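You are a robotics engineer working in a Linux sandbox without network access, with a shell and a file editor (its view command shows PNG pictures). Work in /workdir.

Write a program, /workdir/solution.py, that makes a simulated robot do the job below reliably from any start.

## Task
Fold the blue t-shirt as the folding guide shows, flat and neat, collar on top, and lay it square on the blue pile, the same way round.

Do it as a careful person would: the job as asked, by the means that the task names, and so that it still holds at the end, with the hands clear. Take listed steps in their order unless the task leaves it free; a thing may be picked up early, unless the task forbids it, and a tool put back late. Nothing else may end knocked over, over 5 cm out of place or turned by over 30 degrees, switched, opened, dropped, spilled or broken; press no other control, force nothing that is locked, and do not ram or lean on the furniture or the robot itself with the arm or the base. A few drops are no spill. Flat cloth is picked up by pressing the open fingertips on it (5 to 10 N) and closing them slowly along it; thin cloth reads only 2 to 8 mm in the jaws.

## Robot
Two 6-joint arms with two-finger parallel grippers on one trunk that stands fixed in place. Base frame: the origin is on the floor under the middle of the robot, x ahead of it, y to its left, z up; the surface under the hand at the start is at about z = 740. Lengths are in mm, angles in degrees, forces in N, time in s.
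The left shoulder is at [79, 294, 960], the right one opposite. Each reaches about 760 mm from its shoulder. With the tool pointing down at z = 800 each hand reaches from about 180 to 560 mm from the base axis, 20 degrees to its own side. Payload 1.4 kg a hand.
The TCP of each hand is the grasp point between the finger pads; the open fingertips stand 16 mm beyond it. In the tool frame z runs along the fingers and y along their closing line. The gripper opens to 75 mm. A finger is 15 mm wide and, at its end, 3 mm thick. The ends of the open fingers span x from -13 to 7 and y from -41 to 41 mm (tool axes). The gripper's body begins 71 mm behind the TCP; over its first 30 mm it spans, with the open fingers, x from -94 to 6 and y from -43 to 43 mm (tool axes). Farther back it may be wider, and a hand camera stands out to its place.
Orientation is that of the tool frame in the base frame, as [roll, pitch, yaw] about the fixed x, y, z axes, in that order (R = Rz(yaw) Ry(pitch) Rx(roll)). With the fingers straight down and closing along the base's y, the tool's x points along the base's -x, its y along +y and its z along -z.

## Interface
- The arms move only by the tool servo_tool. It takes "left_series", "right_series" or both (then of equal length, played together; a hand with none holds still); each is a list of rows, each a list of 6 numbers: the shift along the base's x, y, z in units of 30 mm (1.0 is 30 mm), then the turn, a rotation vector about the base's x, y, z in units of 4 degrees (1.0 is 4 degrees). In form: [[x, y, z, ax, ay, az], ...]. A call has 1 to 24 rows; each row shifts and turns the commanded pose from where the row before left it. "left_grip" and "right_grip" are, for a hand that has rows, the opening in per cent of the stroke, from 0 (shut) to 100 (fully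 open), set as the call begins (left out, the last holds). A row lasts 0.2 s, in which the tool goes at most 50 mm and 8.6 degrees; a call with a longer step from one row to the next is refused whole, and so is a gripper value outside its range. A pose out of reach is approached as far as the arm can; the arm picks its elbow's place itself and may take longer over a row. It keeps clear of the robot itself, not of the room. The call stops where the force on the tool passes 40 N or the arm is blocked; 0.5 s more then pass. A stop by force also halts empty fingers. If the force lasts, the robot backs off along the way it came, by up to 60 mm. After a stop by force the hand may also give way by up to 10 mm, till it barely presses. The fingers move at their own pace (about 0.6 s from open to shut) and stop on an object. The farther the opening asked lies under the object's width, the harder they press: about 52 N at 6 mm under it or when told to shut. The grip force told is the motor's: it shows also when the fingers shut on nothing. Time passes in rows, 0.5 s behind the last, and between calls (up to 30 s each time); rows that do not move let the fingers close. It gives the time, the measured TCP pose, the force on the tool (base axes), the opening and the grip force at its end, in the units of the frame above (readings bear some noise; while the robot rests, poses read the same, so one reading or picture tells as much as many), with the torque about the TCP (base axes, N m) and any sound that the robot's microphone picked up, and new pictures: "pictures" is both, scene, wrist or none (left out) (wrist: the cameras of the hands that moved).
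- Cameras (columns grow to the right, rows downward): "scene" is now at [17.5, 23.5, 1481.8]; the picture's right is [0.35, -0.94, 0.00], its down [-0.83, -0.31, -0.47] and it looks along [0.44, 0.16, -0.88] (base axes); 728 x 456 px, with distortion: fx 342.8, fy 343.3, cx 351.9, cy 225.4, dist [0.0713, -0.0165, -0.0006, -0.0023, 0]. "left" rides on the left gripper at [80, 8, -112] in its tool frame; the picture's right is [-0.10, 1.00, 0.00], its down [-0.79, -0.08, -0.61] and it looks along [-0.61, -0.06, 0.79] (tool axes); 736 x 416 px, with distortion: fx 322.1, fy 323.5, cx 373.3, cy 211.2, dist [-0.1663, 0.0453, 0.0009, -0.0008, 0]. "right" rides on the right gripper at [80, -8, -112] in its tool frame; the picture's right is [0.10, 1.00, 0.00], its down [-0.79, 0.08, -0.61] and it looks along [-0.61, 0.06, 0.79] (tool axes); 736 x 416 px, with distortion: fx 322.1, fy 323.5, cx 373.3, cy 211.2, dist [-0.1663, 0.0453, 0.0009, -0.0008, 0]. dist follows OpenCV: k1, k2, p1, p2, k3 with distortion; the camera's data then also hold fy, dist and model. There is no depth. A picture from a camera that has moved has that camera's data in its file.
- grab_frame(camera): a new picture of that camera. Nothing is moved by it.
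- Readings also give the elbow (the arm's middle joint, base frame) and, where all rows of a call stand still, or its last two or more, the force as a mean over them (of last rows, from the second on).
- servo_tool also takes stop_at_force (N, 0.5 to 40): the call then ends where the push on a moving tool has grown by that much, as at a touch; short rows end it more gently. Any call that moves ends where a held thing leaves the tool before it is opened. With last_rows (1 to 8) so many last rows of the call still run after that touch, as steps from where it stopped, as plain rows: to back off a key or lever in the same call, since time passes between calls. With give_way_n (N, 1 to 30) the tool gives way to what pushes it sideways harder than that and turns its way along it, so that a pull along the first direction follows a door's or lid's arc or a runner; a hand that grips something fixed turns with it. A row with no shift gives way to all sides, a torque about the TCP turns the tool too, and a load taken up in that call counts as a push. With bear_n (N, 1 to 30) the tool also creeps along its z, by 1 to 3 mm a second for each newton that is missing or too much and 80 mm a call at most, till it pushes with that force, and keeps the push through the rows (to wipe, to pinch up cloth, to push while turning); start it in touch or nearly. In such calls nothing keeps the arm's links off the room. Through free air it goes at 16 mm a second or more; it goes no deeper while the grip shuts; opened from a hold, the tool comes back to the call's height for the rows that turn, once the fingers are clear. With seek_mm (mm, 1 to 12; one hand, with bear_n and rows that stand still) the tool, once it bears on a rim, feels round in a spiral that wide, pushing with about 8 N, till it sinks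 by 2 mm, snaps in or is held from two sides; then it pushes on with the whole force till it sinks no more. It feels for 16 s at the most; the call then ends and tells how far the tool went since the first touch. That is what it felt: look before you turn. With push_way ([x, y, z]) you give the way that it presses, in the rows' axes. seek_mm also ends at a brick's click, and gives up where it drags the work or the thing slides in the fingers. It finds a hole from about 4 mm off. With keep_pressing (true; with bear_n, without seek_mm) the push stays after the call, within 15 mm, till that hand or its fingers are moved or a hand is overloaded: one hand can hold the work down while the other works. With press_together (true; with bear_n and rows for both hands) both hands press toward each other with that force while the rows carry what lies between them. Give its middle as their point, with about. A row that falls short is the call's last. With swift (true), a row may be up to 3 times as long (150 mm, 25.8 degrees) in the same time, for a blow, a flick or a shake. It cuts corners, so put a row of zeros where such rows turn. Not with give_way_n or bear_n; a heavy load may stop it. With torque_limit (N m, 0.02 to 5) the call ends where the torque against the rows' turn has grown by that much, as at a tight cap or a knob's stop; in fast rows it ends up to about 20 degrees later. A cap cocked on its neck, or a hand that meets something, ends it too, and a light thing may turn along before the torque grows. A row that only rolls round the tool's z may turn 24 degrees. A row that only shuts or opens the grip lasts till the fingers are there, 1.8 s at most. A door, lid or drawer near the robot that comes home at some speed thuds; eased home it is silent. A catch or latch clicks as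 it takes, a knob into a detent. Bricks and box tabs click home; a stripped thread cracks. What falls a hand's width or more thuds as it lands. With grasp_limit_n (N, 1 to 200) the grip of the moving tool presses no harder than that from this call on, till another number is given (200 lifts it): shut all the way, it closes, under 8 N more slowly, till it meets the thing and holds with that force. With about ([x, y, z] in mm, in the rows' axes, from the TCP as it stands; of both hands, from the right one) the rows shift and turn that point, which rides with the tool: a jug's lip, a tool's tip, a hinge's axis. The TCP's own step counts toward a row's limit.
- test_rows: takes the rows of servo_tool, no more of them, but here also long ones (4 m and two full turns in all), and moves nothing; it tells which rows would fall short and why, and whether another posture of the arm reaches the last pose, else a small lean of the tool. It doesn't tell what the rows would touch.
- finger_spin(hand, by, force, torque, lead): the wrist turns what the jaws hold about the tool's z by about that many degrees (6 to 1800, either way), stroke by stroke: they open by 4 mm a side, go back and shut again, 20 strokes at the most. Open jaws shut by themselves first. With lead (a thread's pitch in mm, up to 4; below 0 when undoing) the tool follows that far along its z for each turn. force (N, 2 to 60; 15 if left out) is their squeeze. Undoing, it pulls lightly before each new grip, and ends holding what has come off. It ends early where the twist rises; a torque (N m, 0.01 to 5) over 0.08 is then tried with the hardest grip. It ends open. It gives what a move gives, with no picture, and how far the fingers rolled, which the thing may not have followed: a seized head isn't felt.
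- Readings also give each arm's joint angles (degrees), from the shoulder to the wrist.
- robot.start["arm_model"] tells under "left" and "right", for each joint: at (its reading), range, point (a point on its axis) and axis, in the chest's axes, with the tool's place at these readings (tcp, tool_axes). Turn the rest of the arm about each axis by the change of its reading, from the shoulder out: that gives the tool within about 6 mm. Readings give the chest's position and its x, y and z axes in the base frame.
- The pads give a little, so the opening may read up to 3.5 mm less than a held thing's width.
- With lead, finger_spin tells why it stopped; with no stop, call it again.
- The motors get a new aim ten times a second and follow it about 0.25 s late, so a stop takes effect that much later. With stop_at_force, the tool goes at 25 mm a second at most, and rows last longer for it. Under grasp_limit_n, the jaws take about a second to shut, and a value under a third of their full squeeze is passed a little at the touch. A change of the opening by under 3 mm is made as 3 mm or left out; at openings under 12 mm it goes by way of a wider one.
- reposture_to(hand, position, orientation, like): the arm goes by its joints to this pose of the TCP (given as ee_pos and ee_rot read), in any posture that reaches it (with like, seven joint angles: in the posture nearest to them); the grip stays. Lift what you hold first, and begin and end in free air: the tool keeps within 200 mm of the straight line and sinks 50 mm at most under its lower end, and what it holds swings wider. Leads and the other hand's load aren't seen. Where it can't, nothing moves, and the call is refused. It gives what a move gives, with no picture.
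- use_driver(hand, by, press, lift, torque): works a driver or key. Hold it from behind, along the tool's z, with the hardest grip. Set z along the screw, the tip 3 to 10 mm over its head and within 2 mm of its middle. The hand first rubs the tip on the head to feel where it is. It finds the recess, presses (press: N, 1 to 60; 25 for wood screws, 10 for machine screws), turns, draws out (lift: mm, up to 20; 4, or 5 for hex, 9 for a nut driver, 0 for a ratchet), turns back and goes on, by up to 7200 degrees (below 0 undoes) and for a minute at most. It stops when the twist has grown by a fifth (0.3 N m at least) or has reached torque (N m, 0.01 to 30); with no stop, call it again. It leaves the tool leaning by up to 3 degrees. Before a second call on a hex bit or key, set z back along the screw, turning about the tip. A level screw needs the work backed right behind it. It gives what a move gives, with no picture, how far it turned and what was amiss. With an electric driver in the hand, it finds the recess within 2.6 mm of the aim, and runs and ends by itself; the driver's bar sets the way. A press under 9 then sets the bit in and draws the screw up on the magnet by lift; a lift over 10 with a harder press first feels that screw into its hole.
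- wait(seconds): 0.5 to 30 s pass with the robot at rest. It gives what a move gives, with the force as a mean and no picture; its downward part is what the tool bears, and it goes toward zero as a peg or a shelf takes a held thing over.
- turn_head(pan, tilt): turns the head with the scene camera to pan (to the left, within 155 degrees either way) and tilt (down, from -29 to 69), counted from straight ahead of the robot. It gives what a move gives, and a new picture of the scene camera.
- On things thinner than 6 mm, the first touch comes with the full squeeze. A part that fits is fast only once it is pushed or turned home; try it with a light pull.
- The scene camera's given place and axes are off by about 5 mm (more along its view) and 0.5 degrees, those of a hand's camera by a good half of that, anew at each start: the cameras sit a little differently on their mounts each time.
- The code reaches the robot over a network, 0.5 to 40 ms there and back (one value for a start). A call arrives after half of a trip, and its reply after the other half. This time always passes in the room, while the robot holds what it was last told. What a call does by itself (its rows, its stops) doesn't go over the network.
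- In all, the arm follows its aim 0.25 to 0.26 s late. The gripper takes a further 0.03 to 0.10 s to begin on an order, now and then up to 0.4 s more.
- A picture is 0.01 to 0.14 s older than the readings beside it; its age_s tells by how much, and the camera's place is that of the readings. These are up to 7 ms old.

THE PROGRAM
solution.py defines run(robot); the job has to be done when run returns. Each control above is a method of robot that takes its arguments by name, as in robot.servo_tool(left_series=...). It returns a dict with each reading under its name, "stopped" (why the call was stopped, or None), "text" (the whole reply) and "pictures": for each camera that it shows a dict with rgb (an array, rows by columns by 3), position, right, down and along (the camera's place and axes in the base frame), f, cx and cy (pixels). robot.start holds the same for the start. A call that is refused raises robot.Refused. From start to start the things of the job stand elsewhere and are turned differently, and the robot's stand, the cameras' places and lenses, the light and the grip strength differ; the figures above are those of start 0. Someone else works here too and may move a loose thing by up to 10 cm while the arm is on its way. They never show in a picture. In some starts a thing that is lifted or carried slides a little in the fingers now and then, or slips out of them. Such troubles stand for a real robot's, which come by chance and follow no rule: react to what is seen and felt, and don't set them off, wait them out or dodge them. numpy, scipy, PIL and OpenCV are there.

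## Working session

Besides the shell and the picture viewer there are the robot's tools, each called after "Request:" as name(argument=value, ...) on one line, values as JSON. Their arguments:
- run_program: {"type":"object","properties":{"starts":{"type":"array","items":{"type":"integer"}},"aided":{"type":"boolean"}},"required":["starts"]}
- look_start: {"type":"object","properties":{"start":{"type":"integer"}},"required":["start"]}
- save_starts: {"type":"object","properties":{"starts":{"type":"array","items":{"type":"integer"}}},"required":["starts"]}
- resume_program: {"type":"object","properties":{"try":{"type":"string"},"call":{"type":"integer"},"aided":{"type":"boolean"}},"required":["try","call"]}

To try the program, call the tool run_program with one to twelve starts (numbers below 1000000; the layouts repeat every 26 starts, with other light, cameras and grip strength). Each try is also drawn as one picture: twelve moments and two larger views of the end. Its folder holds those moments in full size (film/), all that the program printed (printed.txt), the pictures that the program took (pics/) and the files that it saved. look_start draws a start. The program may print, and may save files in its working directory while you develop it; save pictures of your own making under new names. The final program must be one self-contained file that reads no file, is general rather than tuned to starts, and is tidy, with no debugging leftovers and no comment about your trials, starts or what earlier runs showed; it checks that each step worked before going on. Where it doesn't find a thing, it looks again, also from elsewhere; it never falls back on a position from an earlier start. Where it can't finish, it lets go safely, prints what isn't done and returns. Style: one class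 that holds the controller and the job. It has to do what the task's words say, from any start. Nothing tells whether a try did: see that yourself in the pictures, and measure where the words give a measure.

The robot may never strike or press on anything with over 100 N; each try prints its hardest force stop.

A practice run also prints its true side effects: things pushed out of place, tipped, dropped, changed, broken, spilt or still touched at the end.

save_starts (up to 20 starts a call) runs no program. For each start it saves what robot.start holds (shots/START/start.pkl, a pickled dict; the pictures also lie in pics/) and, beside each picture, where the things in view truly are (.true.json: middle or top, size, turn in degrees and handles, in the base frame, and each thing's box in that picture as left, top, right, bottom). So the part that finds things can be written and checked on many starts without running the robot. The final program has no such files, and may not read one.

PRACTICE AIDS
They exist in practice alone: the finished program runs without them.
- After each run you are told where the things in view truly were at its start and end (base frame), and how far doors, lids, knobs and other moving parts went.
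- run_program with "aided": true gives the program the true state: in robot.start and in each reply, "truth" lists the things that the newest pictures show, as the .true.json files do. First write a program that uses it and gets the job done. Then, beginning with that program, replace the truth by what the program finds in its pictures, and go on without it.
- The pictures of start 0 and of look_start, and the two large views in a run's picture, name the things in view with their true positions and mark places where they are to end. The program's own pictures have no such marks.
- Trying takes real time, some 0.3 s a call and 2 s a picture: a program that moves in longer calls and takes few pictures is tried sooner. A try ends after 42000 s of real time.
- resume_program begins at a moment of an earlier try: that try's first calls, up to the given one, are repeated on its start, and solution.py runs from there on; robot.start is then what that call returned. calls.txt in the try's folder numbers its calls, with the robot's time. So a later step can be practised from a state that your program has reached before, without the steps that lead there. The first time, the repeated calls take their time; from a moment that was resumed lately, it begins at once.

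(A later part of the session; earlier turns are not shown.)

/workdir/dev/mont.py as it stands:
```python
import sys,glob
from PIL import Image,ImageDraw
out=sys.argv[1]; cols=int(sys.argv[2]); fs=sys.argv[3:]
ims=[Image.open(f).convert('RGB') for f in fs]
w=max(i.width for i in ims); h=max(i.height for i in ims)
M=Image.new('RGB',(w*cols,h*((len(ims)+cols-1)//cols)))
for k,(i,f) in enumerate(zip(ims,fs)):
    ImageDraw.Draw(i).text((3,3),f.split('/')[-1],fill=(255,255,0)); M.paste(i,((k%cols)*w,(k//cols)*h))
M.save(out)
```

View /tmp/a.png

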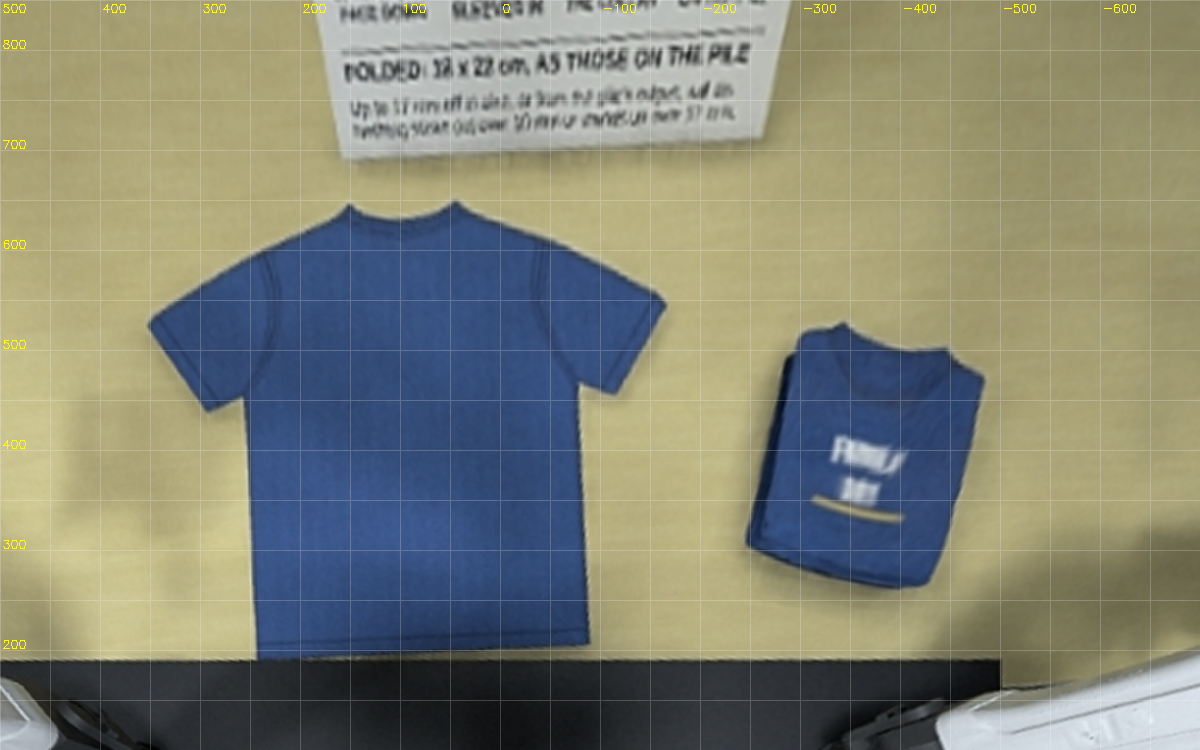

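View /tmp/b.png

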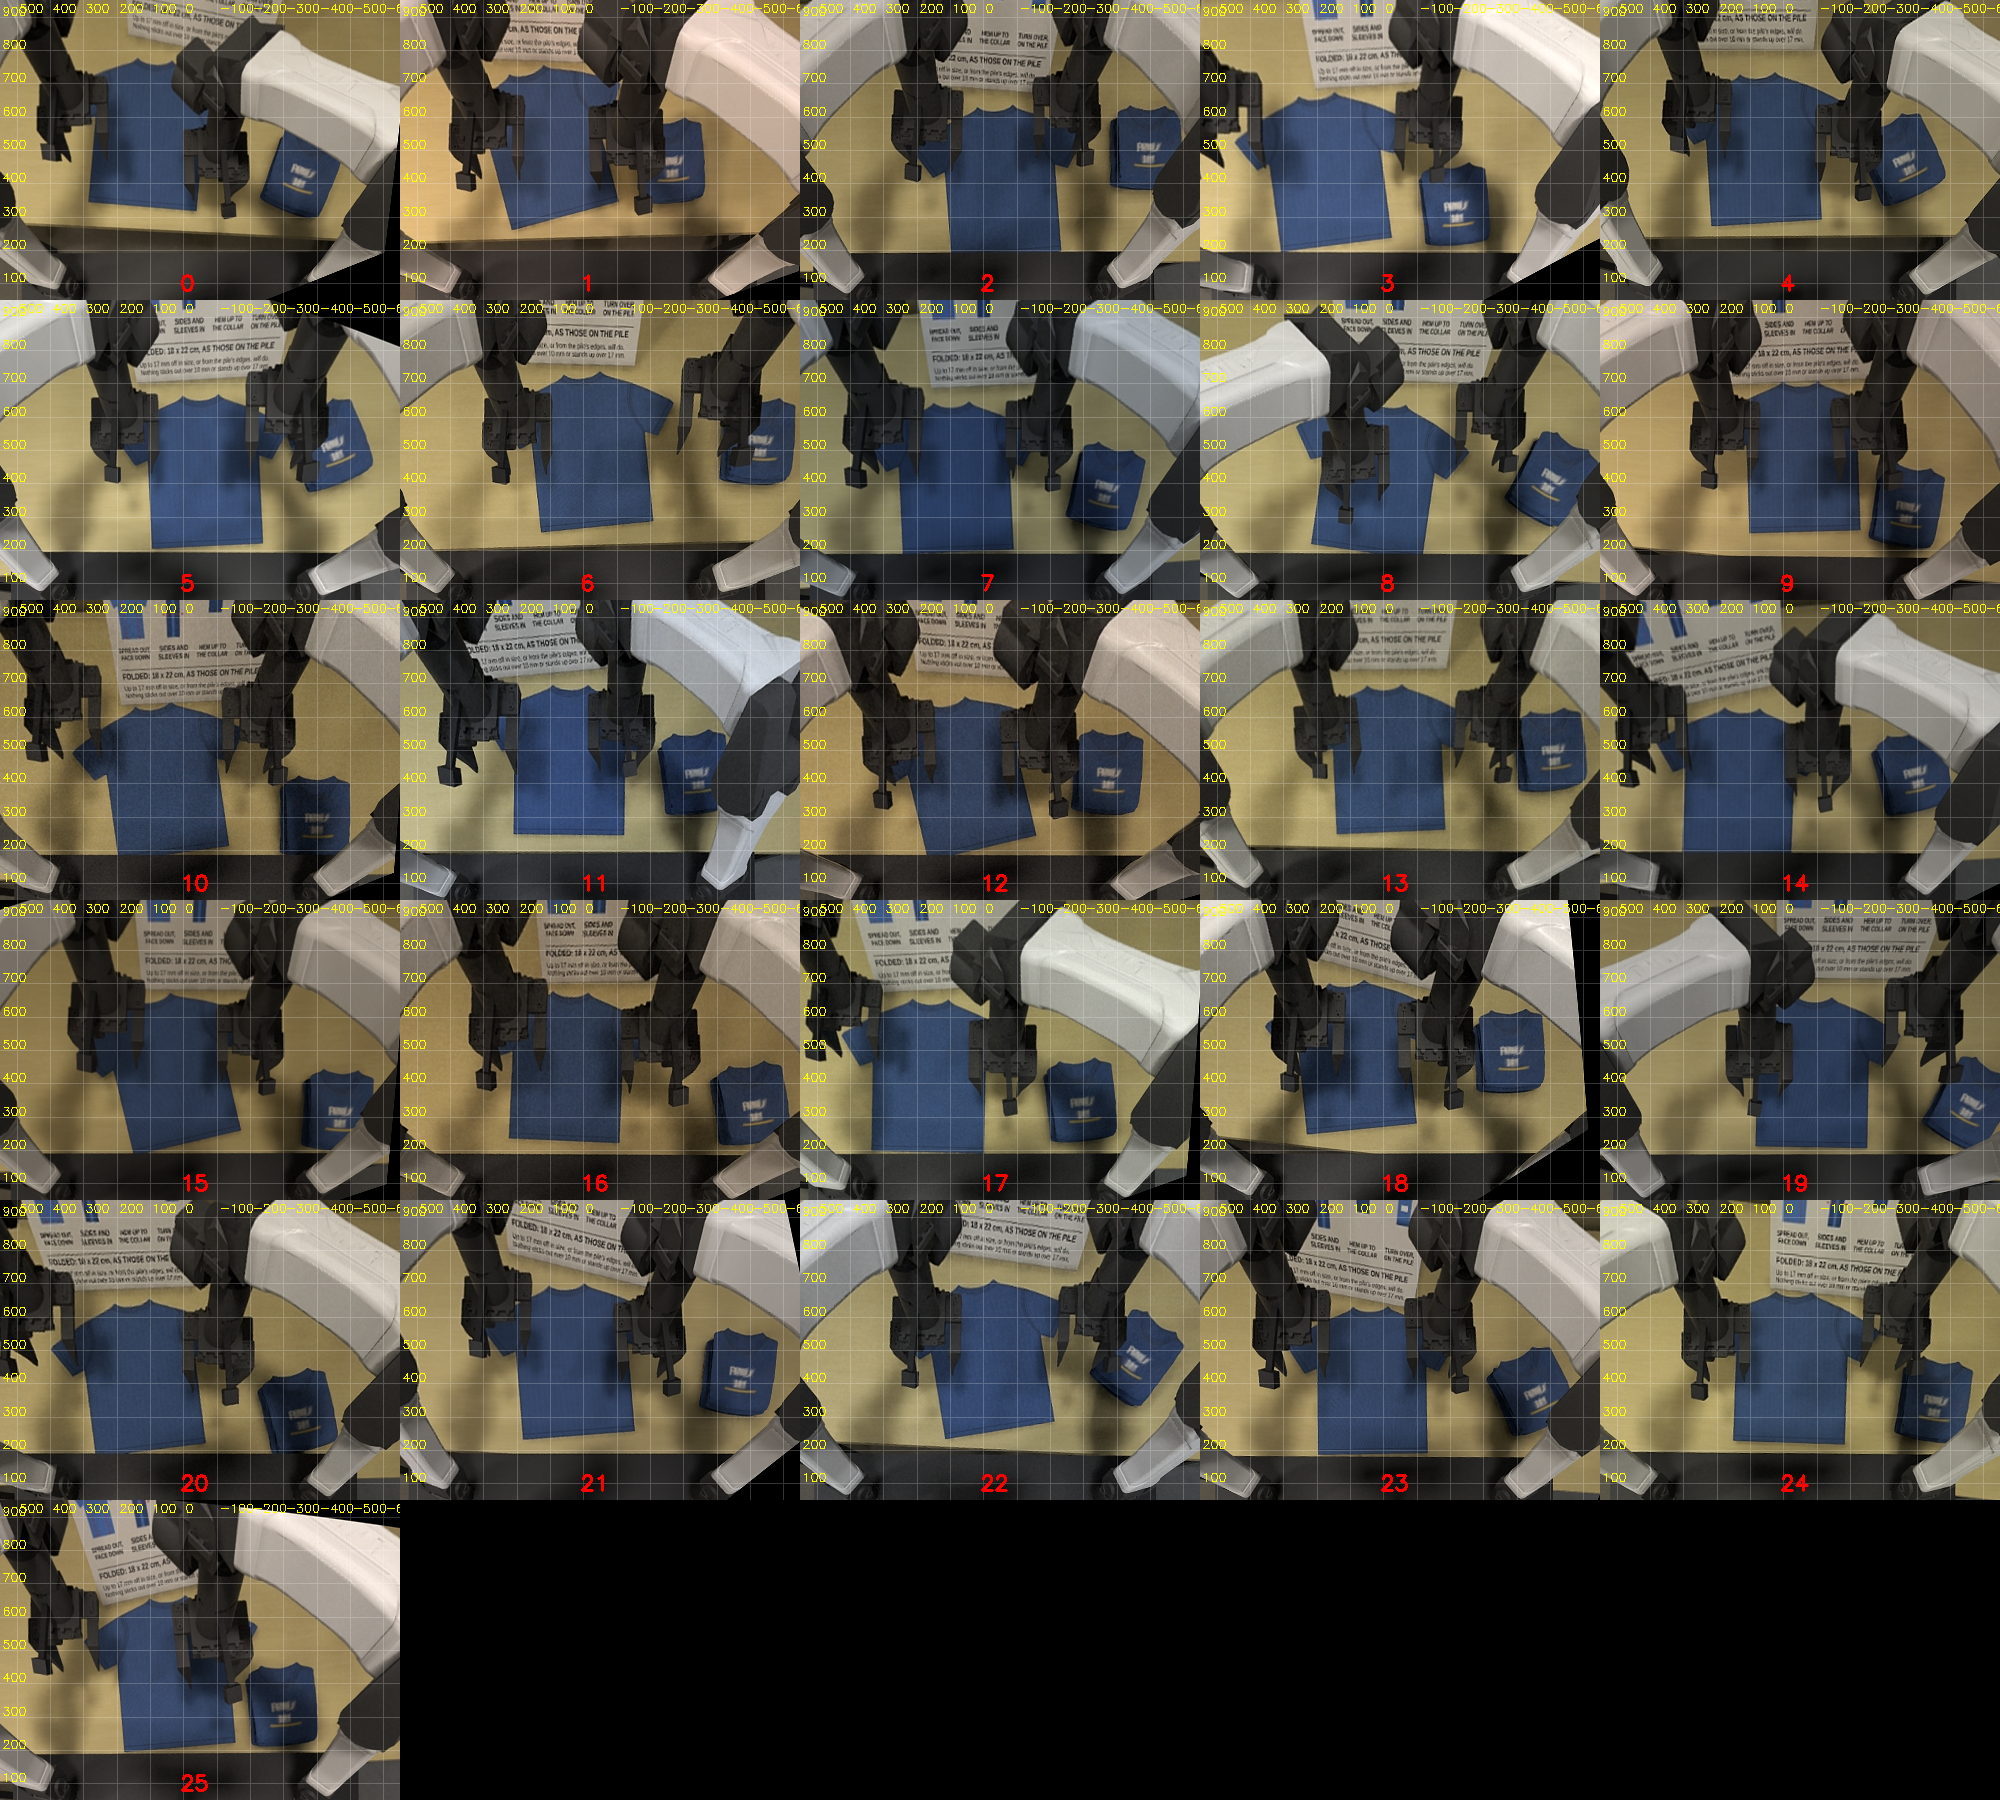

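```bash
cd /workdir; cat > solution.py <<'EOF'
import numpy as np, time, os
from scipy.spatial.transform import Rotation as Rot
DOWN=np.diag([-1.,1,-1])
def tool(yaw,pitch=0,roll=0):
    return Rot.from_euler('ZYX',[yaw,-pitch,roll],degrees=True).as_matrix()@DOWN
def run(robot):
    print(os.getcwd(), os.getpid(), time.time())
    r=robot.start
    def go(pl,pr,n=10,**k):
        a={}
        for h,p in (('left',pl),('right',pr)):
            if p is not None: a[h+'_series']=[list((np.array(p)/30/n))+[0,0,0]]*n
        return robot.servo_tool(**a,**k)
    r=go(np.array([300,250,900])-r['left_ee_pos'],np.array([300,-450,950])-r['right_ee_pos'],12)
    p0=np.array(r['left_ee_pos']); R0=Rot.from_euler('xyz',r['left_ee_rot'],degrees=True).as_matrix()
    for y in (150,0):
      for yaw,pitch,roll in ((0,0,0),(0,-20,0),(-45,0,0),(-90,0,0),(-90,0,-20),(-90,0,20),(-135,0,0),(45,0,0)):
        rv=Rot.from_matrix(tool(yaw,pitch,roll)@R0.T).as_rotvec(degrees=True)/4
        rows=[list((np.array([320,y,757])-p0)/30)+list(rv)]+[[-10/30,0,0,0,0,0]]*20
        try:
            t=robot.test_rows(left_series=rows); print(y,yaw,pitch,roll,t['text'][:500])
        except robot.Refused as e: print('refused',e)
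    print(list(t.keys()))
    r=robot.turn_head(pan=0,tilt=69)
    r=go([0,0,0],[0,0,0],1,pictures='both')
    print(time.time())
EOF
```

```text
(no output)
```

Request:
run_program(starts=[2,28,54], aided=true)

```text
start 2: the program ran to its end; ended at 5 s after 19 calls; force stops 0; side effects: none; picture: runs/004_start2/film.png
truly, at the start (base frame, mm): blue t-shirt middle [412.0, -55.0, 742.0], its own corners (two of the hem, then the upper outer ends) [[192.0, -237.0, 742.0], [169.0, 95.0, 742.0], [509.0, 204.0, 743.0], [543.0, -299.0, 743.0]], the middle of its top edge [614.0, -42.0, 742.0], 100% lying open; folded blue t-shirt middle [481.0, -470.0, 792.0], turned -91.0 degrees; folded blue t-shirt middle [484.0, -478.0, 771.0], turned -90.0 degrees; folded blue t-shirt middle [490.0, -474.0, 750.0], turned -93.0 degrees
truly, at the end (base frame, mm): blue t-shirt middle [412.0, -55.0, 742.0], its own corners (two of the hem, then the upper outer ends) [[192.0, -237.0, 742.0], [169.0, 95.0, 742.0], [509.0, 204.0, 743.0], [543.0, -299.0, 743.0]], the middle of its top edge [614.0, -42.0, 742.0], 100% lying open; folded blue t-shirt middle [481.0, -470.0, 792.0], turned -91.0 degrees; folded blue t-shirt middle [484.0, -478.0, 771.0], turned -90.0 degrees; folded blue t-shirt middle [490.0, -474.0, 750.0], turned -93.0 degrees
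 body; short by 4.0 mm and 0.0 degrees; no clear posture reaches the last pose from here)
150 -90 0 20 left hand would fall short: row 9, 10, 11, 12, 13, 14, 15, 16, 17, 18, 19, 20, 21 (row 9: the arm would meet the robot's body; short by 7.0 mm and 0.0 degrees; no clear posture reaches the last pose from here)
150 -135 0 0 left hand would fall short: row 7, 8, 9, 10, 11, 12, 13, 14, 15, 16, 17, 18, 19, 20, 21 (row 7: the arm would meet the robot's body; short by 13.0 mm and 0.0 degrees; no clear posture reaches the last pose from here)
150 45 0 0 left hand would fall short: row 13, 14, 15, 16, 17, 18, 19, 20, 21 (row 13: the arm would meet the robot's body; short by 12.0 mm and 0.0 degrees; no clear posture reaches the last pose from here)
0 0 0 0 left hand would fall short: row 17, 18, 19, 20, 21 (row 17: the arm would meet the robot's body; short by 10.0 mm and 0.0 degrees; no clear posture reaches the last pose from here)
0 0 -20 0 left hand would fall short: row 18, 19, 20, 21 (row 18: the arm would meet the robot's body; short by 8.0 mm and 0.0 degrees; no clear posture reaches the last pose from here)
0 -45 0 0 left hand would fall short: row 13, 14, 15, 16, 17, 18, 19, 20, 21 (row 13: the arm would meet the robot's body; short by 12.0 mm and 0.0 degrees; no clear posture reaches the last pose from here)
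0 -90 0 0 left hand would fall short: row 11, 12, 13, 14, 15, 16, 17, 18, 19, 20, 21 (row 11: the arm would meet the robot's body; short by 6.0 mm and 0.0 degrees; no clear posture reaches the last pose from here)
0 -90 0 -20 left hand would fall short: row 13, 14, 15, 16, 17, 18, 19, 20, 21 (row 13: the arm would meet the robot's body; short by 4.0 mm and 0.0 degrees; no clear posture reaches the last pose from here)
0 -90 0 20 left hand would fall short: row 9, 10, 11, 12, 13, 14, 15, 16, 17, 18, 19, 20, 21 (row 9: the arm would meet the robot's body; short by 7.0 mm and 0.0 degrees; no clear posture reaches the last pose from here)
0 -135 0 0 left hand would fall short: row 7, 8, 9, 10, 11, 12, 13, 14, 15, 16, 17, 18, 19, 20, 21 (row 7: the arm would meet the robot's body; short by 13.0 mm and 0.0 degrees; no clear posture reaches the last pose from here)
0 45 0 0 left hand would fall short: row 13, 14, 15, 16, 17, 18, 19, 20, 21 (row 13: the arm would meet the robot's body; short by 12.0 mm and 0.0 degrees; no clear posture reaches the last pose from here)
['stopped', 'text', 'left hand would fall short', 'truth', 'pictures']
1798977847.0473247

start 28: the program ran to its end; ended at 5 s after 19 calls; force stops 0; side effects: none; picture: runs/004_start28/film.png
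truly, at the start (base frame, mm): blue t-shirt middle [412.0, -55.0, 742.0], its own corners (two of the hem, then the upper outer ends) [[192.0, -237.0, 742.0], [169.0, 95.0, 742.0], [509.0, 204.0, 743.0], [543.0, -299.0, 743.0]], the middle of its top edge [614.0, -42.0, 742.0], 100% lying open; folded blue t-shirt middle [481.0, -470.0, 792.0], turned -91.0 degrees; folded blue t-shirt middle [484.0, -478.0, 771.0], turned -90.0 degrees; folded blue t-shirt middle [490.0, -474.0, 750.0], turned -93.0 degrees
truly, at the end (base frame, mm): blue t-shirt middle [412.0, -55.0, 742.0], its own corners (two of the hem, then the upper outer ends) [[192.0, -237.0, 742.0], [169.0, 95.0, 742.0], [509.0, 204.0, 743.0], [543.0, -299.0, 743.0]], the middle of its top edge [614.0, -42.0, 742.0], 100% lying open; folded blue t-shirt middle [481.0, -470.0, 792.0], turned -91.0 degrees; folded blue t-shirt middle [484.0, -478.0, 771.0], turned -90.0 degrees; folded blue t-shirt middle [490.0, -474.0, 750.0], turned -93.0 degrees
dy; short by 4.0 mm and 0.0 degrees; no clear posture reaches the last pose from here)
150 -90 0 20 left hand would fall short: row 9, 10, 11, 12, 13, 14, 15, 16, 17, 18, 19, 20, 21 (row 9: the arm would meet the robot's body; short by 7.0 mm and 0.0 degrees; no clear posture reaches the last pose from here)
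150 -135 0 0 left hand would fall short: row 7, 8, 9, 10, 11, 12, 13, 14, 15, 16, 17, 18, 19, 20, 21 (row 7: the arm would meet the robot's body; short by 12.0 mm and 0.0 degrees; no clear posture reaches the last pose from here)
150 45 0 0 left hand would fall short: row 13, 14, 15, 16, 17, 18, 19, 20, 21 (row 13: the arm would meet the robot's body; short by 12.0 mm and 0.0 degrees; no clear posture reaches the last pose from here)
0 0 0 0 left hand would fall short: row 17, 18, 19, 20, 21 (row 17: the arm would meet the robot's body; short by 10.0 mm and 0.0 degrees; no clear posture reaches the last pose from here)
0 0 -20 0 left hand would fall short: row 18, 19, 20, 21 (row 18: the arm would meet the robot's body; short by 8.0 mm and 0.0 degrees; no clear posture reaches the last pose from here)
0 -45 0 0 left hand would fall short: row 12, 13, 14, 15, 16, 17, 18, 19, 20, 21 (row 12: the arm would meet the robot's body; short by 4.0 mm and 0.0 degrees; no clear posture reaches the last pose from here)
0 -90 0 0 left hand would fall short: row 11, 12, 13, 14, 15, 16, 17, 18, 19, 20, 21 (row 11: the arm would meet the robot's body; short by 6.0 mm and 0.0 degrees; no clear posture reaches the last pose from here)
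0 -90 0 -20 left hand would fall short: row 13, 14, 15, 16, 17, 18, 19, 20, 21 (row 13: the arm would meet the robot's body; short by 4.0 mm and 0.0 degrees; no clear posture reaches the last pose from here)
0 -90 0 20 left hand would fall short: row 9, 10, 11, 12, 13, 14, 15, 16, 17, 18, 19, 20, 21 (row 9: the arm would meet the robot's body; short by 7.0 mm and 0.0 degrees; no clear posture reaches the last pose from here)
0 -135 0 0 left hand would fall short: row 7, 8, 9, 10, 11, 12, 13, 14, 15, 16, 17, 18, 19, 20, 21 (row 7: the arm would meet the robot's body; short by 13.0 mm and 0.0 degrees; no clear posture reaches the last pose from here)
0 45 0 0 left hand would fall short: row 13, 14, 15, 16, 17, 18, 19, 20, 21 (row 13: the arm would meet the robot's body; short by 12.0 mm and 0.0 degrees; no clear posture reaches the last pose from here)
['stopped', 'text', 'left hand would fall short', 'truth', 'pictures']
1798977844.7038782

start 54: the program ran to its end; ended at 5 s after 19 calls; force stops 0; side effects: none; picture: runs/004_start54/film.png
truly, at the start (base frame, mm): blue t-shirt middle [412.0, -55.0, 742.0], its own corners (two of the hem, then the upper outer ends) [[192.0, -237.0, 742.0], [169.0, 95.0, 742.0], [509.0, 204.0, 743.0], [543.0, -299.0, 743.0]], the middle of its top edge [614.0, -42.0, 742.0], 100% lying open; folded blue t-shirt middle [481.0, -470.0, 792.0], turned -91.0 degrees; folded blue t-shirt middle [484.0, -478.0, 771.0], turned -90.0 degrees; folded blue t-shirt middle [490.0, -474.0, 750.0], turned -93.0 degrees
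truly, at the end (base frame, mm): blue t-shirt middle [412.0, -55.0, 742.0], its own corners (two of the hem, then the upper outer ends) [[192.0, -237.0, 742.0], [169.0, 95.0, 742.0], [509.0, 204.0, 743.0], [543.0, -299.0, 743.0]], the middle of its top edge [614.0, -42.0, 742.0], 100% lying open; folded blue t-shirt middle [481.0, -470.0, 792.0], turned -91.0 degrees; folded blue t-shirt middle [484.0, -478.0, 771.0], turned -90.0 degrees; folded blue t-shirt middle [490.0, -474.0, 750.0], turned -93.0 degrees
by 7.0 mm and 0.0 degrees; no clear posture reaches the last pose from here)
150 -90 0 20 left hand would fall short: row 9, 10, 11, 12, 13, 14, 15, 16, 17, 18, 19, 20, 21 (row 9: the arm would meet the robot's body; short by 9.0 mm and 0.0 degrees; no clear posture reaches the last pose from here)
150 -135 0 0 left hand would fall short: row 6, 7, 8, 9, 10, 11, 12, 13, 14, 15, 16, 17, 18, 19, 20, 21 (row 6: the arm would meet the robot's body; short by 4.0 mm and 0.0 degrees; no clear posture reaches the last pose from here)
150 45 0 0 left hand would fall short: row 12, 13, 14, 15, 16, 17, 18, 19, 20, 21 (row 12: the arm would meet the robot's body; short by 4.0 mm and 0.0 degrees; no clear posture reaches the last pose from here)
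0 0 0 0 left hand would fall short: row 17, 18, 19, 20, 21 (row 17: the arm would meet the robot's body; short by 13.0 mm and 0.0 degrees; no clear posture reaches the last pose from here)
0 0 -20 0 left hand would fall short: row 18, 19, 20, 21 (row 18: the arm would meet the robot's body; short by 9.0 mm and 0.0 degrees; no clear posture reaches the last pose from here)
0 -45 0 0 left hand would fall short: row 12, 13, 14, 15, 16, 17, 18, 19, 20, 21 (row 12: the arm would meet the robot's body; short by 5.0 mm and 0.0 degrees; no clear posture reaches the last pose from here)
0 -90 0 0 left hand would fall short: row 11, 12, 13, 14, 15, 16, 17, 18, 19, 20, 21 (row 11: the arm would meet the robot's body; short by 8.0 mm and 0.0 degrees; no clear posture reaches the last pose from here)
0 -90 0 -20 left hand would fall short: row 13, 14, 15, 16, 17, 18, 19, 20, 21 (row 13: the arm would meet the robot's body; short by 7.0 mm and 0.0 degrees; no clear posture reaches the last pose from here)
0 -90 0 20 left hand would fall short: row 9, 10, 11, 12, 13, 14, 15, 16, 17, 18, 19, 20, 21 (row 9: the arm would meet the robot's body; short by 9.0 mm and 0.0 degrees; no clear posture reaches the last pose from here)
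0 -135 0 0 left hand would fall short: row 6, 7, 8, 9, 10, 11, 12, 13, 14, 15, 16, 17, 18, 19, 20, 21 (row 6: the arm would meet the robot's body; short by 4.0 mm and 0.0 degrees; no clear posture reaches the last pose from here)
0 45 0 0 left hand would fall short: row 12, 13, 14, 15, 16, 17, 18, 19, 20, 21 (row 12: the arm would meet the robot's body; short by 4.0 mm and 0.0 degrees; no clear posture reaches the last pose from here)
['stopped', 'text', 'left hand would fall short', 'truth', 'pictures']
1798977846.6637318
```

```bash
cd /workdir; for s in 2 28 54; do head -1 runs/004_start$s/printed.txt; done; sed -n 2,10p runs/004_start2/printed.txt | sed -E 's/left hand would fall short: row ([0-9]+)[0-9, ]*/\1 /' | cut -c1-110; ls runs/004_start2/pics; cd runs/004_start2/pics; python3 ../../../dev/mont.py /tmp/a.png 2 $(ls *.png | tail -3) 000_left.png
```

```text
/workdir/runs/004_start2 1404 1798977833.0696037
/workdir/runs/004_start28 1391 1798977831.566784
/workdir/runs/004_start54 1408 1798977833.2945187
150 0 0 0 17 (row 17: the arm would meet the robot's body; short by 11.0 mm and 0.0 degrees; no clear posture 
150 0 -20 0 18 (row 18: the arm would meet the robot's body; short by 7.0 mm and 0.0 degrees; no clear posture
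150 -45 0 0 13 (row 13: the arm would meet the robot's body; short by 12.0 mm and 0.0 degrees; no clear postur
150 -90 0 0 11 (row 11: the arm would meet the robot's body; short by 6.0 mm and 0.0 degrees; no clear posture
150 -90 0 -20 13 (row 13: the arm would meet the robot's body; short by 4.0 mm and 0.0 degrees; no clear postu
150 -90 0 20 9 (row 9: the arm would meet the robot's body; short by 7.0 mm and 0.0 degrees; no clear posture 
150 -135 0 0 7 (row 7: the arm would meet the robot's body; short by 13.0 mm and 0.0 degrees; no clear posture
150 45 0 0 13 (row 13: the arm would meet the robot's body; short by 12.0 mm and 0.0 degrees; no clear posture
0 0 0 0 17 (row 17: the arm would meet the robot's body; short by 10.0 mm and 0.0 degrees; no clear posture re
000_left.json
000_left.png
000_right.json
000_right.png
000_scene.json
000_scene.png
018_scene.json
018_scene.png
019_left.json
019_left.png
019_right.json
019_right.png
019_scene.json
019_scene.png
```

View /tmp/a.png

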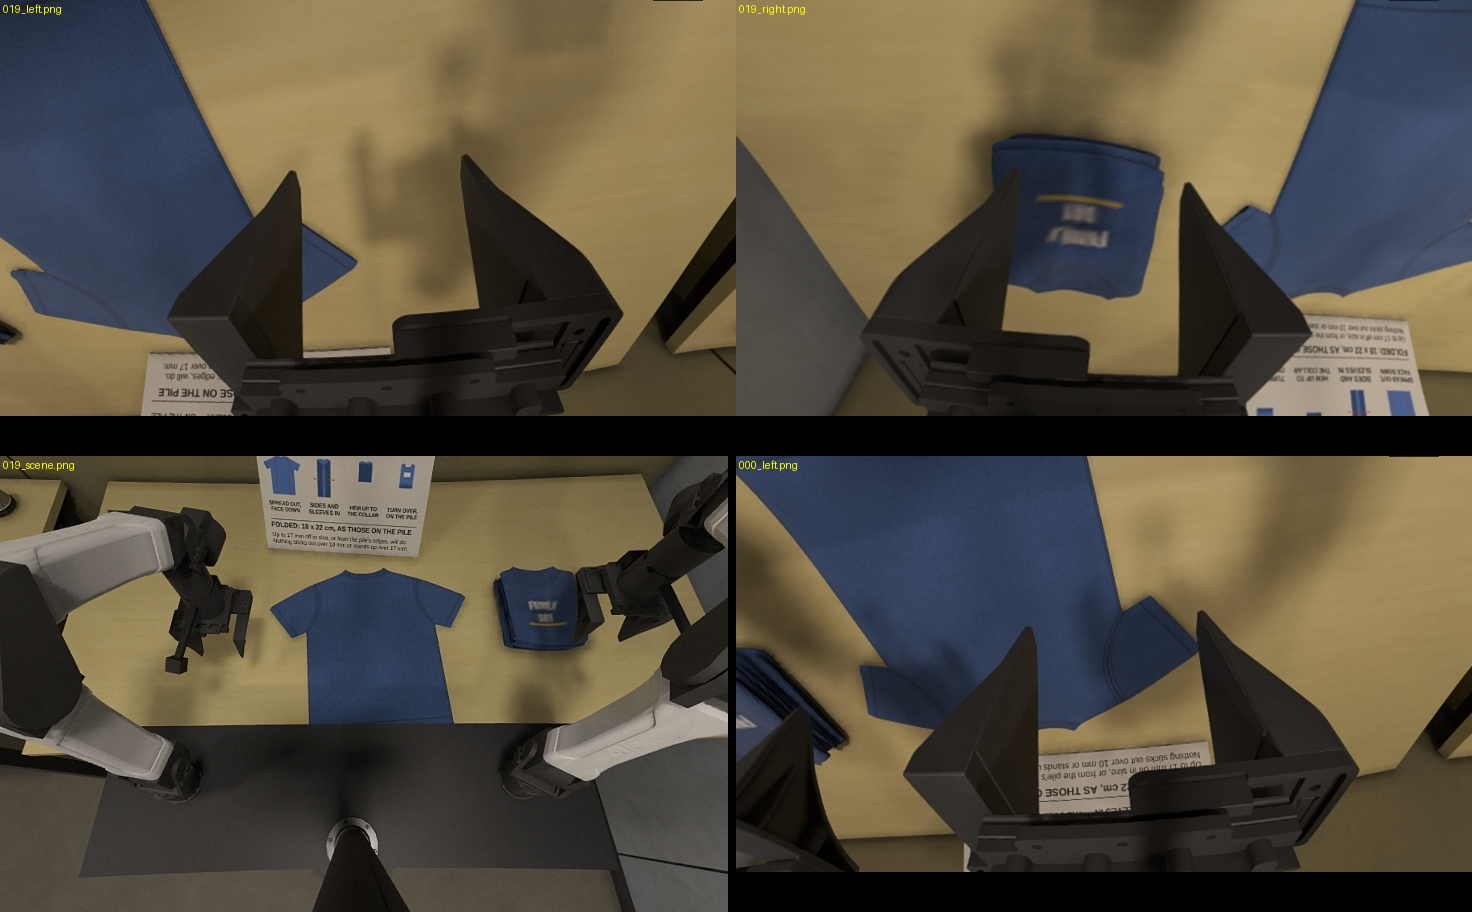

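```bash
cd /workdir/dev; cat > lib.py <<'EOF'
import numpy as np, time, os
from scipy.spatial.transform import Rotation as Rot, Slerp
DOWN=np.diag([-1.,1,-1]); IDX=[0,1,3,4,5,6]; H=('left','right'); TABLE=740.
def tool(yaw,pitch=0,roll=0):
    return Rot.from_euler('ZYX',[yaw,-pitch,roll],degrees=True).as_matrix()@DOWN
class Kin:
    def __init__(s,m,chest=(0,0,960)):
        s.at=np.array(m['at'])[IDX]; s.rng=np.array(m['range'])[IDX]
        s.pt=np.array(m['point'])[IDX]+chest; s.ax=np.array(m['axis'])[IDX]
        s.ax/=np.linalg.norm(s.ax,axis=1)[:,None]
        s.tcp=np.array(m['tcp'])+chest; s.R=Rot.from_matrix(np.array(m['tool_axes']).T).as_matrix()
    def fk(s,q):
        R=np.eye(3); t=np.zeros(3); pts=[];axs=[]
        for i in range(6):
            pts.append(R@s.pt[i]+t); axs.append(R@s.ax[i])
            a=s.ax[i]; th=np.radians(q[i]-s.at[i])
            K=np.array([[0,-a[2],a[1]],[a[2],0,-a[0]],[-a[1],a[0],0]])
            Ri=np.eye(3)+np.sin(th)*K+(1-np.cos(th))*K@K
            t=t+R@(s.pt[i]-Ri@s.pt[i]); R=R@Ri
        return R@s.tcp+t,R@s.R,np.array(pts),np.array(axs)
    def ik(s,p,R,q0=None,margin=3):
        q=s.at.copy() if q0 is None else np.array(q0,float)
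        for it in range(50):
            pp,RR,pts,axs=s.fk(q)
            e=np.r_[p-pp,200*Rot.from_matrix(R@RR.T).as_rotvec()]
            if np.linalg.norm(e)<0.2: break
            J=np.vstack([np.cross(axs,pp-pts).T,200*axs.T])
            dq=np.degrees(np.linalg.solve(J.T@J+100*np.eye(6),J.T@e))
            dq*=min(1,20/np.abs(dq).max())
            q=np.clip(q+dq,s.rng[:,0]+margin,s.rng[:,1]-margin)
        return q,np.linalg.norm(e)
class Bot:
    def __init__(s,robot):
        s.robot=robot; s.r=robot.start; s.T0=time.time(); s.f=open('log.txt','w'); s.n=0
        s.cmd={h:s.meas(h) for h in H}
        s.start=int(os.getcwd().split('start')[-1].split('_')[0]) if 'start' in os.getcwd() else -1
    def log(s,*a): print(*a,file=s.f,flush=True)
    def meas(s,h): return np.array(s.r[h+'_ee_pos'],float),Rot.from_euler('xyz',s.r[h+'_ee_rot'],degrees=True).as_matrix()
    def note(s,tag,hs):
        r=s.r; s.n+=1
        for h in hs:
            p,R=s.meas(h)
            s.log(s.n,tag,h[0],'t',r['time_s'],p,'off',(p-s.cmd[h][0]).round(1),Rot.from_matrix(R@s.cmd[h][1].T).as_rotvec(degrees=True).round(1),'F',r[h+'_ft_force'],'w',r[h+'_gripper_width'],r['stopped'] or '','real %.0f'%(time.time()-s.T0),r.get('sound') or '')
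        for l in r['text'].split('\n'):
            if 'short' in l or 'left the' in l: s.log('   !',l)
    def move(s,paths,tag='',speed=200,turn=40,grip=None,hold=0,**k):
        """paths: hand -> list of (p,R), equal lengths"""
        hs=list(paths); rows={h:[] for h in hs}; cur={h:s.cmd[h] for h in hs}
        for i in range(len(paths[hs[0]])):
            d={h:(np.array(paths[h][i][0],float)-cur[h][0],Rot.from_matrix(paths[h][i][1]@cur[h][1].T).as_rotvec(degrees=True)) for h in hs}
            n=max(1,*[int(np.ceil(max(np.linalg.norm(a)/(speed*.2),np.linalg.norm(b)/(turn*.2))-1e-6)) for a,b in d.values()])
            for h in hs:
                rows[h]+=[list(d[h][0]/n/30)+list(d[h][1]/n/4)]*n; cur[h]=(np.array(paths[h][i][0],float),paths[h][i][1])
        for h in hs: rows[h]+=[[0]*6]*hold
        N=len(rows[hs[0]]); pics=k.pop('pictures',None)
        for i in range(0,N,24):
            a={h+'_series':rows[h][i:i+24] for h in hs}
            if grip is not None: a.update({h+'_grip':(grip[h] if isinstance(grip,dict) else grip)/.75 for h in hs})
            if pics and i+24>=N: a['pictures']=pics
            s.r=s.robot.servo_tool(**a,**k)
            if i+24>=N or s.r['stopped']: s.cmd.update(cur)
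            s.note(tag,hs)
            if s.r['stopped']:
                for h in hs: s.cmd[h]=s.meas(h)
                break
        return s.r
    def still(s,hs,n,tag,**k): return s.move({h:[s.cmd[h]] for h in hs},tag,hold=n-1,**k)
    def park(s,hs=H):
        P={'left':np.array([260,470,950.]),'right':np.array([200,-600,950.])}
        up={h:(np.r_[s.cmd[h][0][:2],max(s.cmd[h][0][2],880)],s.cmd[h][1]) for h in hs}
        for h in hs:
            b=np.array([60,300 if h=='left' else -300]); d=up[h][0][:2]-b; n=np.linalg.norm(d)
            if n>450: up[h][0][:2]=b+d*(n-40)/n
        s.move({h:[up[h],(P[h],tool(20 if h=='left' else -30))] for h in hs},'park',speed=245)
    def look(s):
        r=s.robot.grab_frame(camera='scene'); s.n+=1
        t=[x for x in r.get('truth',[]) if x['name']=='blue t-shirt']
        s.log(s.n,'look',t); s.seen=r; return t[0] if t else None
    def pinch(s,G,opening=30,force=7,pics='wrist'):
        """G: hand -> (xy,R)"""
        hs=list(G); zt={h:TABLE+16*abs(G[h][1][2,2]) for h in hs}
        P={h:np.r_[G[h][0],0]-np.r_[16*G[h][1][:2,2],0] for h in hs}
        s.move({h:[(P[h]+[0,0,zt[h]+100],G[h][1]),(P[h]+[0,0,zt[h]+30],G[h][1])] for h in hs},'over',speed=245,grip=opening)
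        s.move({h:[(P[h]+[0,0,zt[h]+12]-(s.meas(h)[0]-s.cmd[h][0])*[.5,.5,1],G[h][1])] for h in hs},'near',speed=60)
        s.still(hs,7,'bear',bear_n=force,push_way=[0,0,-1],pictures=pics)
        s.still(hs,4,'shut',bear_n=force,push_way=[0,0,-1],grip=0,pictures=pics)
        for h in hs: s.cmd[h]=(np.r_[s.cmd[h][0][:2],s.meas(h)[0][2]-4],s.cmd[h][1])
class Frame:
    def __init__(s,o,a): s.o=np.array(o[:2],float); s.a=a; c,n=np.cos(np.radians(a)),np.sin(np.radians(a)); s.U=np.array([c,n]); s.V=np.array([-n,c])
    def __call__(s,u,v): return s.o+u*s.U+v*s.V
def true_frame(t):
    c=np.array(t['own_corners'])[:,:2]; o=(c[0]+c[1])/2; d=np.array(t['neck'][:2])-o
    return Frame(o,np.degrees(np.arctan2(d[1],d[0])))
def slerp(A,B,t): return Rot.from_rotvec(t*Rot.from_matrix(B@A.T).as_rotvec()).as_matrix()@A
def arc(a,b,R0,R1,peak=.8,zend=12,n=10):
    """fingertip path from table point a to b; gives TCP poses"""
    out=[]; d=np.linalg.norm(b-a)/2
    for i in range(1,n+1):
        th=np.pi*i/n; f=(1-np.cos(th))/2; f=.7*f+.3*i/n; R=slerp(R0,R1,i/n)
        tip=np.r_[a+(b-a)*f,TABLE+peak*d*np.sin(th)+zend*i/n]
        out.append((tip-16*R[:,2],R))
    return out
EOF
cat > e1.py <<'EOF'
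def run(robot):
    b=Bot(robot); v=(b.start//26)%6
    b.park(); b.r=robot.turn_head(pan=-5,tilt=62); b.n+=1
    F=true_frame(b.look()); W=88
    def fold(spec,peak=.8,zend=14,opening=30):
        G={h:(F(u,w),tool(F.a+y0,p0,r0)) for h,(u,w,(y0,p0,r0),_) in spec.items()}
        b.pinch(G,opening)
        P={h:arc(F(u,w),F(u,np.sign(w)*2*W-w),G[h][1],tool(F.a+e[0],e[1],e[2]),peak,zend) for h,(u,w,_,e) in spec.items()}
        b.move(P,'arc',speed=150,pictures='both')
        b.still(list(spec),2,'open',grip=25,pictures='wrist')
        b.move({h:[(b.cmd[h][0]+np.r_[-np.sign(spec[h][1])*F.V*15,30],b.cmd[h][1])] for h in spec},'off')
        b.park(list(spec)); b.look()
    cuffL=(300,226,(28,25,0),(-28,33,0)); cuffR=(300,-226,(-28,25,0),(28,30,0))
    if v==0:
        fold({'left':cuffL}); fold({'left':(50,163,(0,0,0),(0,0,0))})
    if v==1:
        fold({'left':(200,163,(0,0,0),(0,10,0))}); fold({'right':(235,-163,(0,0,0),(0,15,0))})
    if v==2:
        fold({'left':cuffL,'right':(55,163,(0,10,0),(0,10,0))}); fold({'right':cuffR,'left':(55,-163,(0,15,0),(0,10,0))})
    if v==3:
        fold({'left':(50,163,(0,0,0),(0,0,0))}); fold({'left':cuffL})
    if v==4:
        fold({'left':(268,207,(28,15,0),(-28,25,0))}); fold({'right':(268,-207,(-28,15,0),(28,25,0))},peak=.6,opening=22)
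    if v==5:
        fold({'left':(268,207,(28,15,0),(-28,25,0)),'right':(55,163,(0,10,0),(0,10,0))},peak=.6,opening=22)
        fold({'right':(330,-244,(-28,25,0),(28,38,0)),'left':(55,-163,(0,15,0),(0,10,0))},peak=.9,opening=22)
EOF
cat lib.py e1.py > ../solution.py
```

```text
(no output)
```

Request:
run_program(starts=[24,50,76,102,128,154], aided=true)

```text
start 24: the program ran to its end; ended at 44 s after 21 calls; force stops 0; side effects: none; picture: runs/005_start24/film.png
truly, at the start (base frame, mm): blue t-shirt middle [454.0, -22.0, 742.0], its own corners (two of the hem, then the upper outer ends) [[218.0, -183.0, 742.0], [227.0, 150.0, 742.0], [573.0, 227.0, 742.0], [563.0, -277.0, 743.0]], the middle of its top edge [657.0, -27.0, 742.0], 100% lying open; folded blue t-shirt middle [338.0, -425.0, 792.0], turned -98.0 degrees; folded blue t-shirt middle [340.0, -433.0, 771.0], turned -97.0 degrees; folded blue t-shirt middle [346.0, -430.0, 750.0], turned -100.0 degrees; folding guide middle [756.0, -175.0, 873.0], turned -95.0 degrees
truly, at the end (base frame, mm): blue t-shirt middle [453.0, -55.0, 745.0], its own corners (two of the hem, then the upper outer ends) [[220.0, -180.0, 742.0], [270.0, 118.0, 750.0], [550.0, -106.0, 752.0], [563.0, -275.0, 742.0]], the middle of its top edge [658.0, -26.0, 742.0], 78% lying open; folded blue t-shirt middle [338.0, -425.0, 792.0], turned -98.0 degrees; folded blue t-shirt middle [340.0, -433.0, 771.0], turned -97.0 degrees; folded blue t-shirt middle [346.0, -430.0, 750.0], turned -100.0 degrees

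start 50: the program ran to its end; ended at 33 s after 21 calls; force stops 0; side effects: none; picture: runs/005_start50/film.png
truly, at the start (base frame, mm): blue t-shirt middle [454.0, -22.0, 742.0], its own corners (two of the hem, then the upper outer ends) [[218.0, -183.0, 742.0], [227.0, 150.0, 742.0], [573.0, 227.0, 742.0], [563.0, -277.0, 743.0]], the middle of its top edge [657.0, -27.0, 742.0], 100% lying open; folded blue t-shirt middle [338.0, -425.0, 792.0], turned -98.0 degrees; folded blue t-shirt middle [340.0, -433.0, 771.0], turned -97.0 degrees; folded blue t-shirt middle [346.0, -430.0, 750.0], turned -100.0 degrees; folding guide middle [756.0, -175.0, 873.0], turned -95.0 degrees
truly, at the end (base frame, mm): blue t-shirt middle [449.0, -41.0, 745.0], its own corners (two of the hem, then the upper outer ends) [[216.0, -173.0, 742.0], [293.0, 122.0, 742.0], [484.0, 148.0, 741.0], [559.0, -276.0, 742.0]], the middle of its top edge [655.0, -28.0, 742.0], 86% lying open; folded blue t-shirt middle [338.0, -425.0, 792.0], turned -98.0 degrees; folded blue t-shirt middle [340.0, -433.0, 771.0], turned -97.0 degrees; folded blue t-shirt middle [346.0, -430.0, 750.0], turned -100.0 degrees

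start 76: the program ran to its end; ended at 31 s after 22 calls; force stops 1, the hardest at 41 N; side effects: none; picture: runs/005_start76/film.png
truly, at the start (base frame, mm): blue t-shirt middle [454.0, -22.0, 742.0], its own corners (two of the hem, then the upper outer ends) [[218.0, -183.0, 742.0], [227.0, 150.0, 742.0], [573.0, 227.0, 742.0], [563.0, -277.0, 743.0]], the middle of its top edge [657.0, -27.0, 742.0], 100% lying open; folded blue t-shirt middle [338.0, -425.0, 792.0], turned -98.0 degrees; folded blue t-shirt middle [340.0, -433.0, 771.0], turned -97.0 degrees; folded blue t-shirt middle [346.0, -430.0, 750.0], turned -100.0 degrees
truly, at the end (base frame, mm): blue t-shirt middle [450.0, -59.0, 745.0], its own corners (two of the hem, then the upper outer ends) [[216.0, -173.0, 742.0], [231.0, -29.0, 755.0], [502.0, -44.0, 777.0], [558.0, -272.0, 742.0]], the middle of its top edge [656.0, -26.0, 742.0], 73% lying open; folding guide middle [756.0, -175.0, 873.0], turned -95.0 degrees; folded blue t-shirt middle [338.0, -425.0, 792.0], turned -98.0 degrees; folded blue t-shirt middle [346.0, -430.0, 750.0], turned -100.0 degrees; folded blue t-shirt middle [340.0, -433.0, 771.0], turned -97.0 degrees

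start 102: the program ran to its end; ended at 35 s after 21 calls; force stops 0; side effects: none; picture: runs/005_start102/film.png
truly, at the start (base frame, mm): blue t-shirt middle [454.0, -22.0, 742.0], its own corners (two of the hem, then the upper outer ends) [[218.0, -183.0, 742.0], [227.0, 150.0, 742.0], [573.0, 227.0, 742.0], [563.0, -277.0, 743.0]], the middle of its top edge [657.0, -27.0, 742.0], 100% lying open; folded blue t-shirt middle [338.0, -425.0, 792.0], turned -98.0 degrees; folded blue t-shirt middle [340.0, -433.0, 771.0], turned -97.0 degrees; folded blue t-shirt middle [346.0, -430.0, 750.0], turned -100.0 degrees
truly, at the end (base frame, mm): blue t-shirt middle [447.0, -38.0, 745.0], its own corners (two of the hem, then the upper outer ends) [[215.0, -172.0, 742.0], [230.0, -6.0, 759.0], [508.0, 183.0, 742.0], [557.0, -273.0, 742.0]], the middle of its top edge [657.0, -26.0, 743.0], 86% lying open; folded blue t-shirt middle [338.0, -425.0, 792.0], turned -98.0 degrees; folded blue t-shirt middle [340.0, -433.0, 771.0], turned -97.0 degrees; folded blue t-shirt middle [346.0, -430.0, 750.0], turned -100.0 degrees

start 128: the program ran to its end; ended at 38 s after 21 calls; force stops 0; side effects: none; picture: runs/005_start128/film.png
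truly, at the start (base frame, mm): blue t-shirt middle [454.0, -22.0, 742.0], its own corners (two of the hem, then the upper outer ends) [[218.0, -183.0, 742.0], [227.0, 150.0, 742.0], [573.0, 227.0, 742.0], [563.0, -277.0, 743.0]], the middle of its top edge [657.0, -27.0, 742.0], 100% lying open; folded blue t-shirt middle [338.0, -425.0, 792.0], turned -98.0 degrees; folded blue t-shirt middle [340.0, -433.0, 771.0], turned -97.0 degrees; folded blue t-shirt middle [346.0, -430.0, 750.0], turned -100.0 degrees
truly, at the end (base frame, mm): blue t-shirt middle [449.0, -33.0, 750.0], its own corners (two of the hem, then the upper outer ends) [[221.0, -111.0, 746.0], [237.0, 60.0, 747.0], [486.0, -14.0, 751.0], [470.0, -66.0, 770.0]], the middle of its top edge [655.0, -30.0, 742.0], 49% lying open; folded blue t-shirt middle [338.0, -425.0, 792.0], turned -98.0 degrees; folded blue t-shirt middle [340.0, -433.0, 771.0], turned -97.0 degrees; folded blue t-shirt middle [346.0, -430.0, 750.0], turned -100.0 degrees

start 154: the program ran to its end; ended at 40 s after 21 calls; force stops 0; side effects: none; picture: runs/005_start154/film.png
truly, at the start (base frame, mm): blue t-shirt middle [454.0, -22.0, 742.0], its own corners (two of the hem, then the upper outer ends) [[218.0, -183.0, 742.0], [227.0, 150.0, 742.0], [573.0, 227.0, 742.0], [563.0, -277.0, 743.0]], the middle of its top edge [657.0, -27.0, 742.0], 100% lying open; folded blue t-shirt middle [338.0, -425.0, 792.0], turned -98.0 degrees; folded blue t-shirt middle [340.0, -433.0, 771.0], turned -97.0 degrees; folded blue t-shirt middle [346.0, -430.0, 750.0], turned -100.0 degrees; folding guide middle [756.0, -175.0, 873.0], turned -95.0 degrees
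truly, at the end (base frame, mm): blue t-shirt middle [455.0, 7.0, 745.0], its own corners (two of the hem, then the upper outer ends) [[256.0, -170.0, 743.0], [236.0, 154.0, 742.0], [563.0, 217.0, 742.0], [546.0, 45.0, 758.0]], the middle of its top edge [657.0, -31.0, 742.0], 80% lying open; folding guide middle [756.0, -175.0, 873.0], turned -95.0 degrees; folded blue t-shirt middle [338.0, -425.0, 792.0], turned -98.0 degrees; folded blue t-shirt middle [340.0, -433.0, 771.0], turned -97.0 degrees; folded blue t-shirt middle [346.0, -430.0, 750.0], turned -100.0 degrees
```

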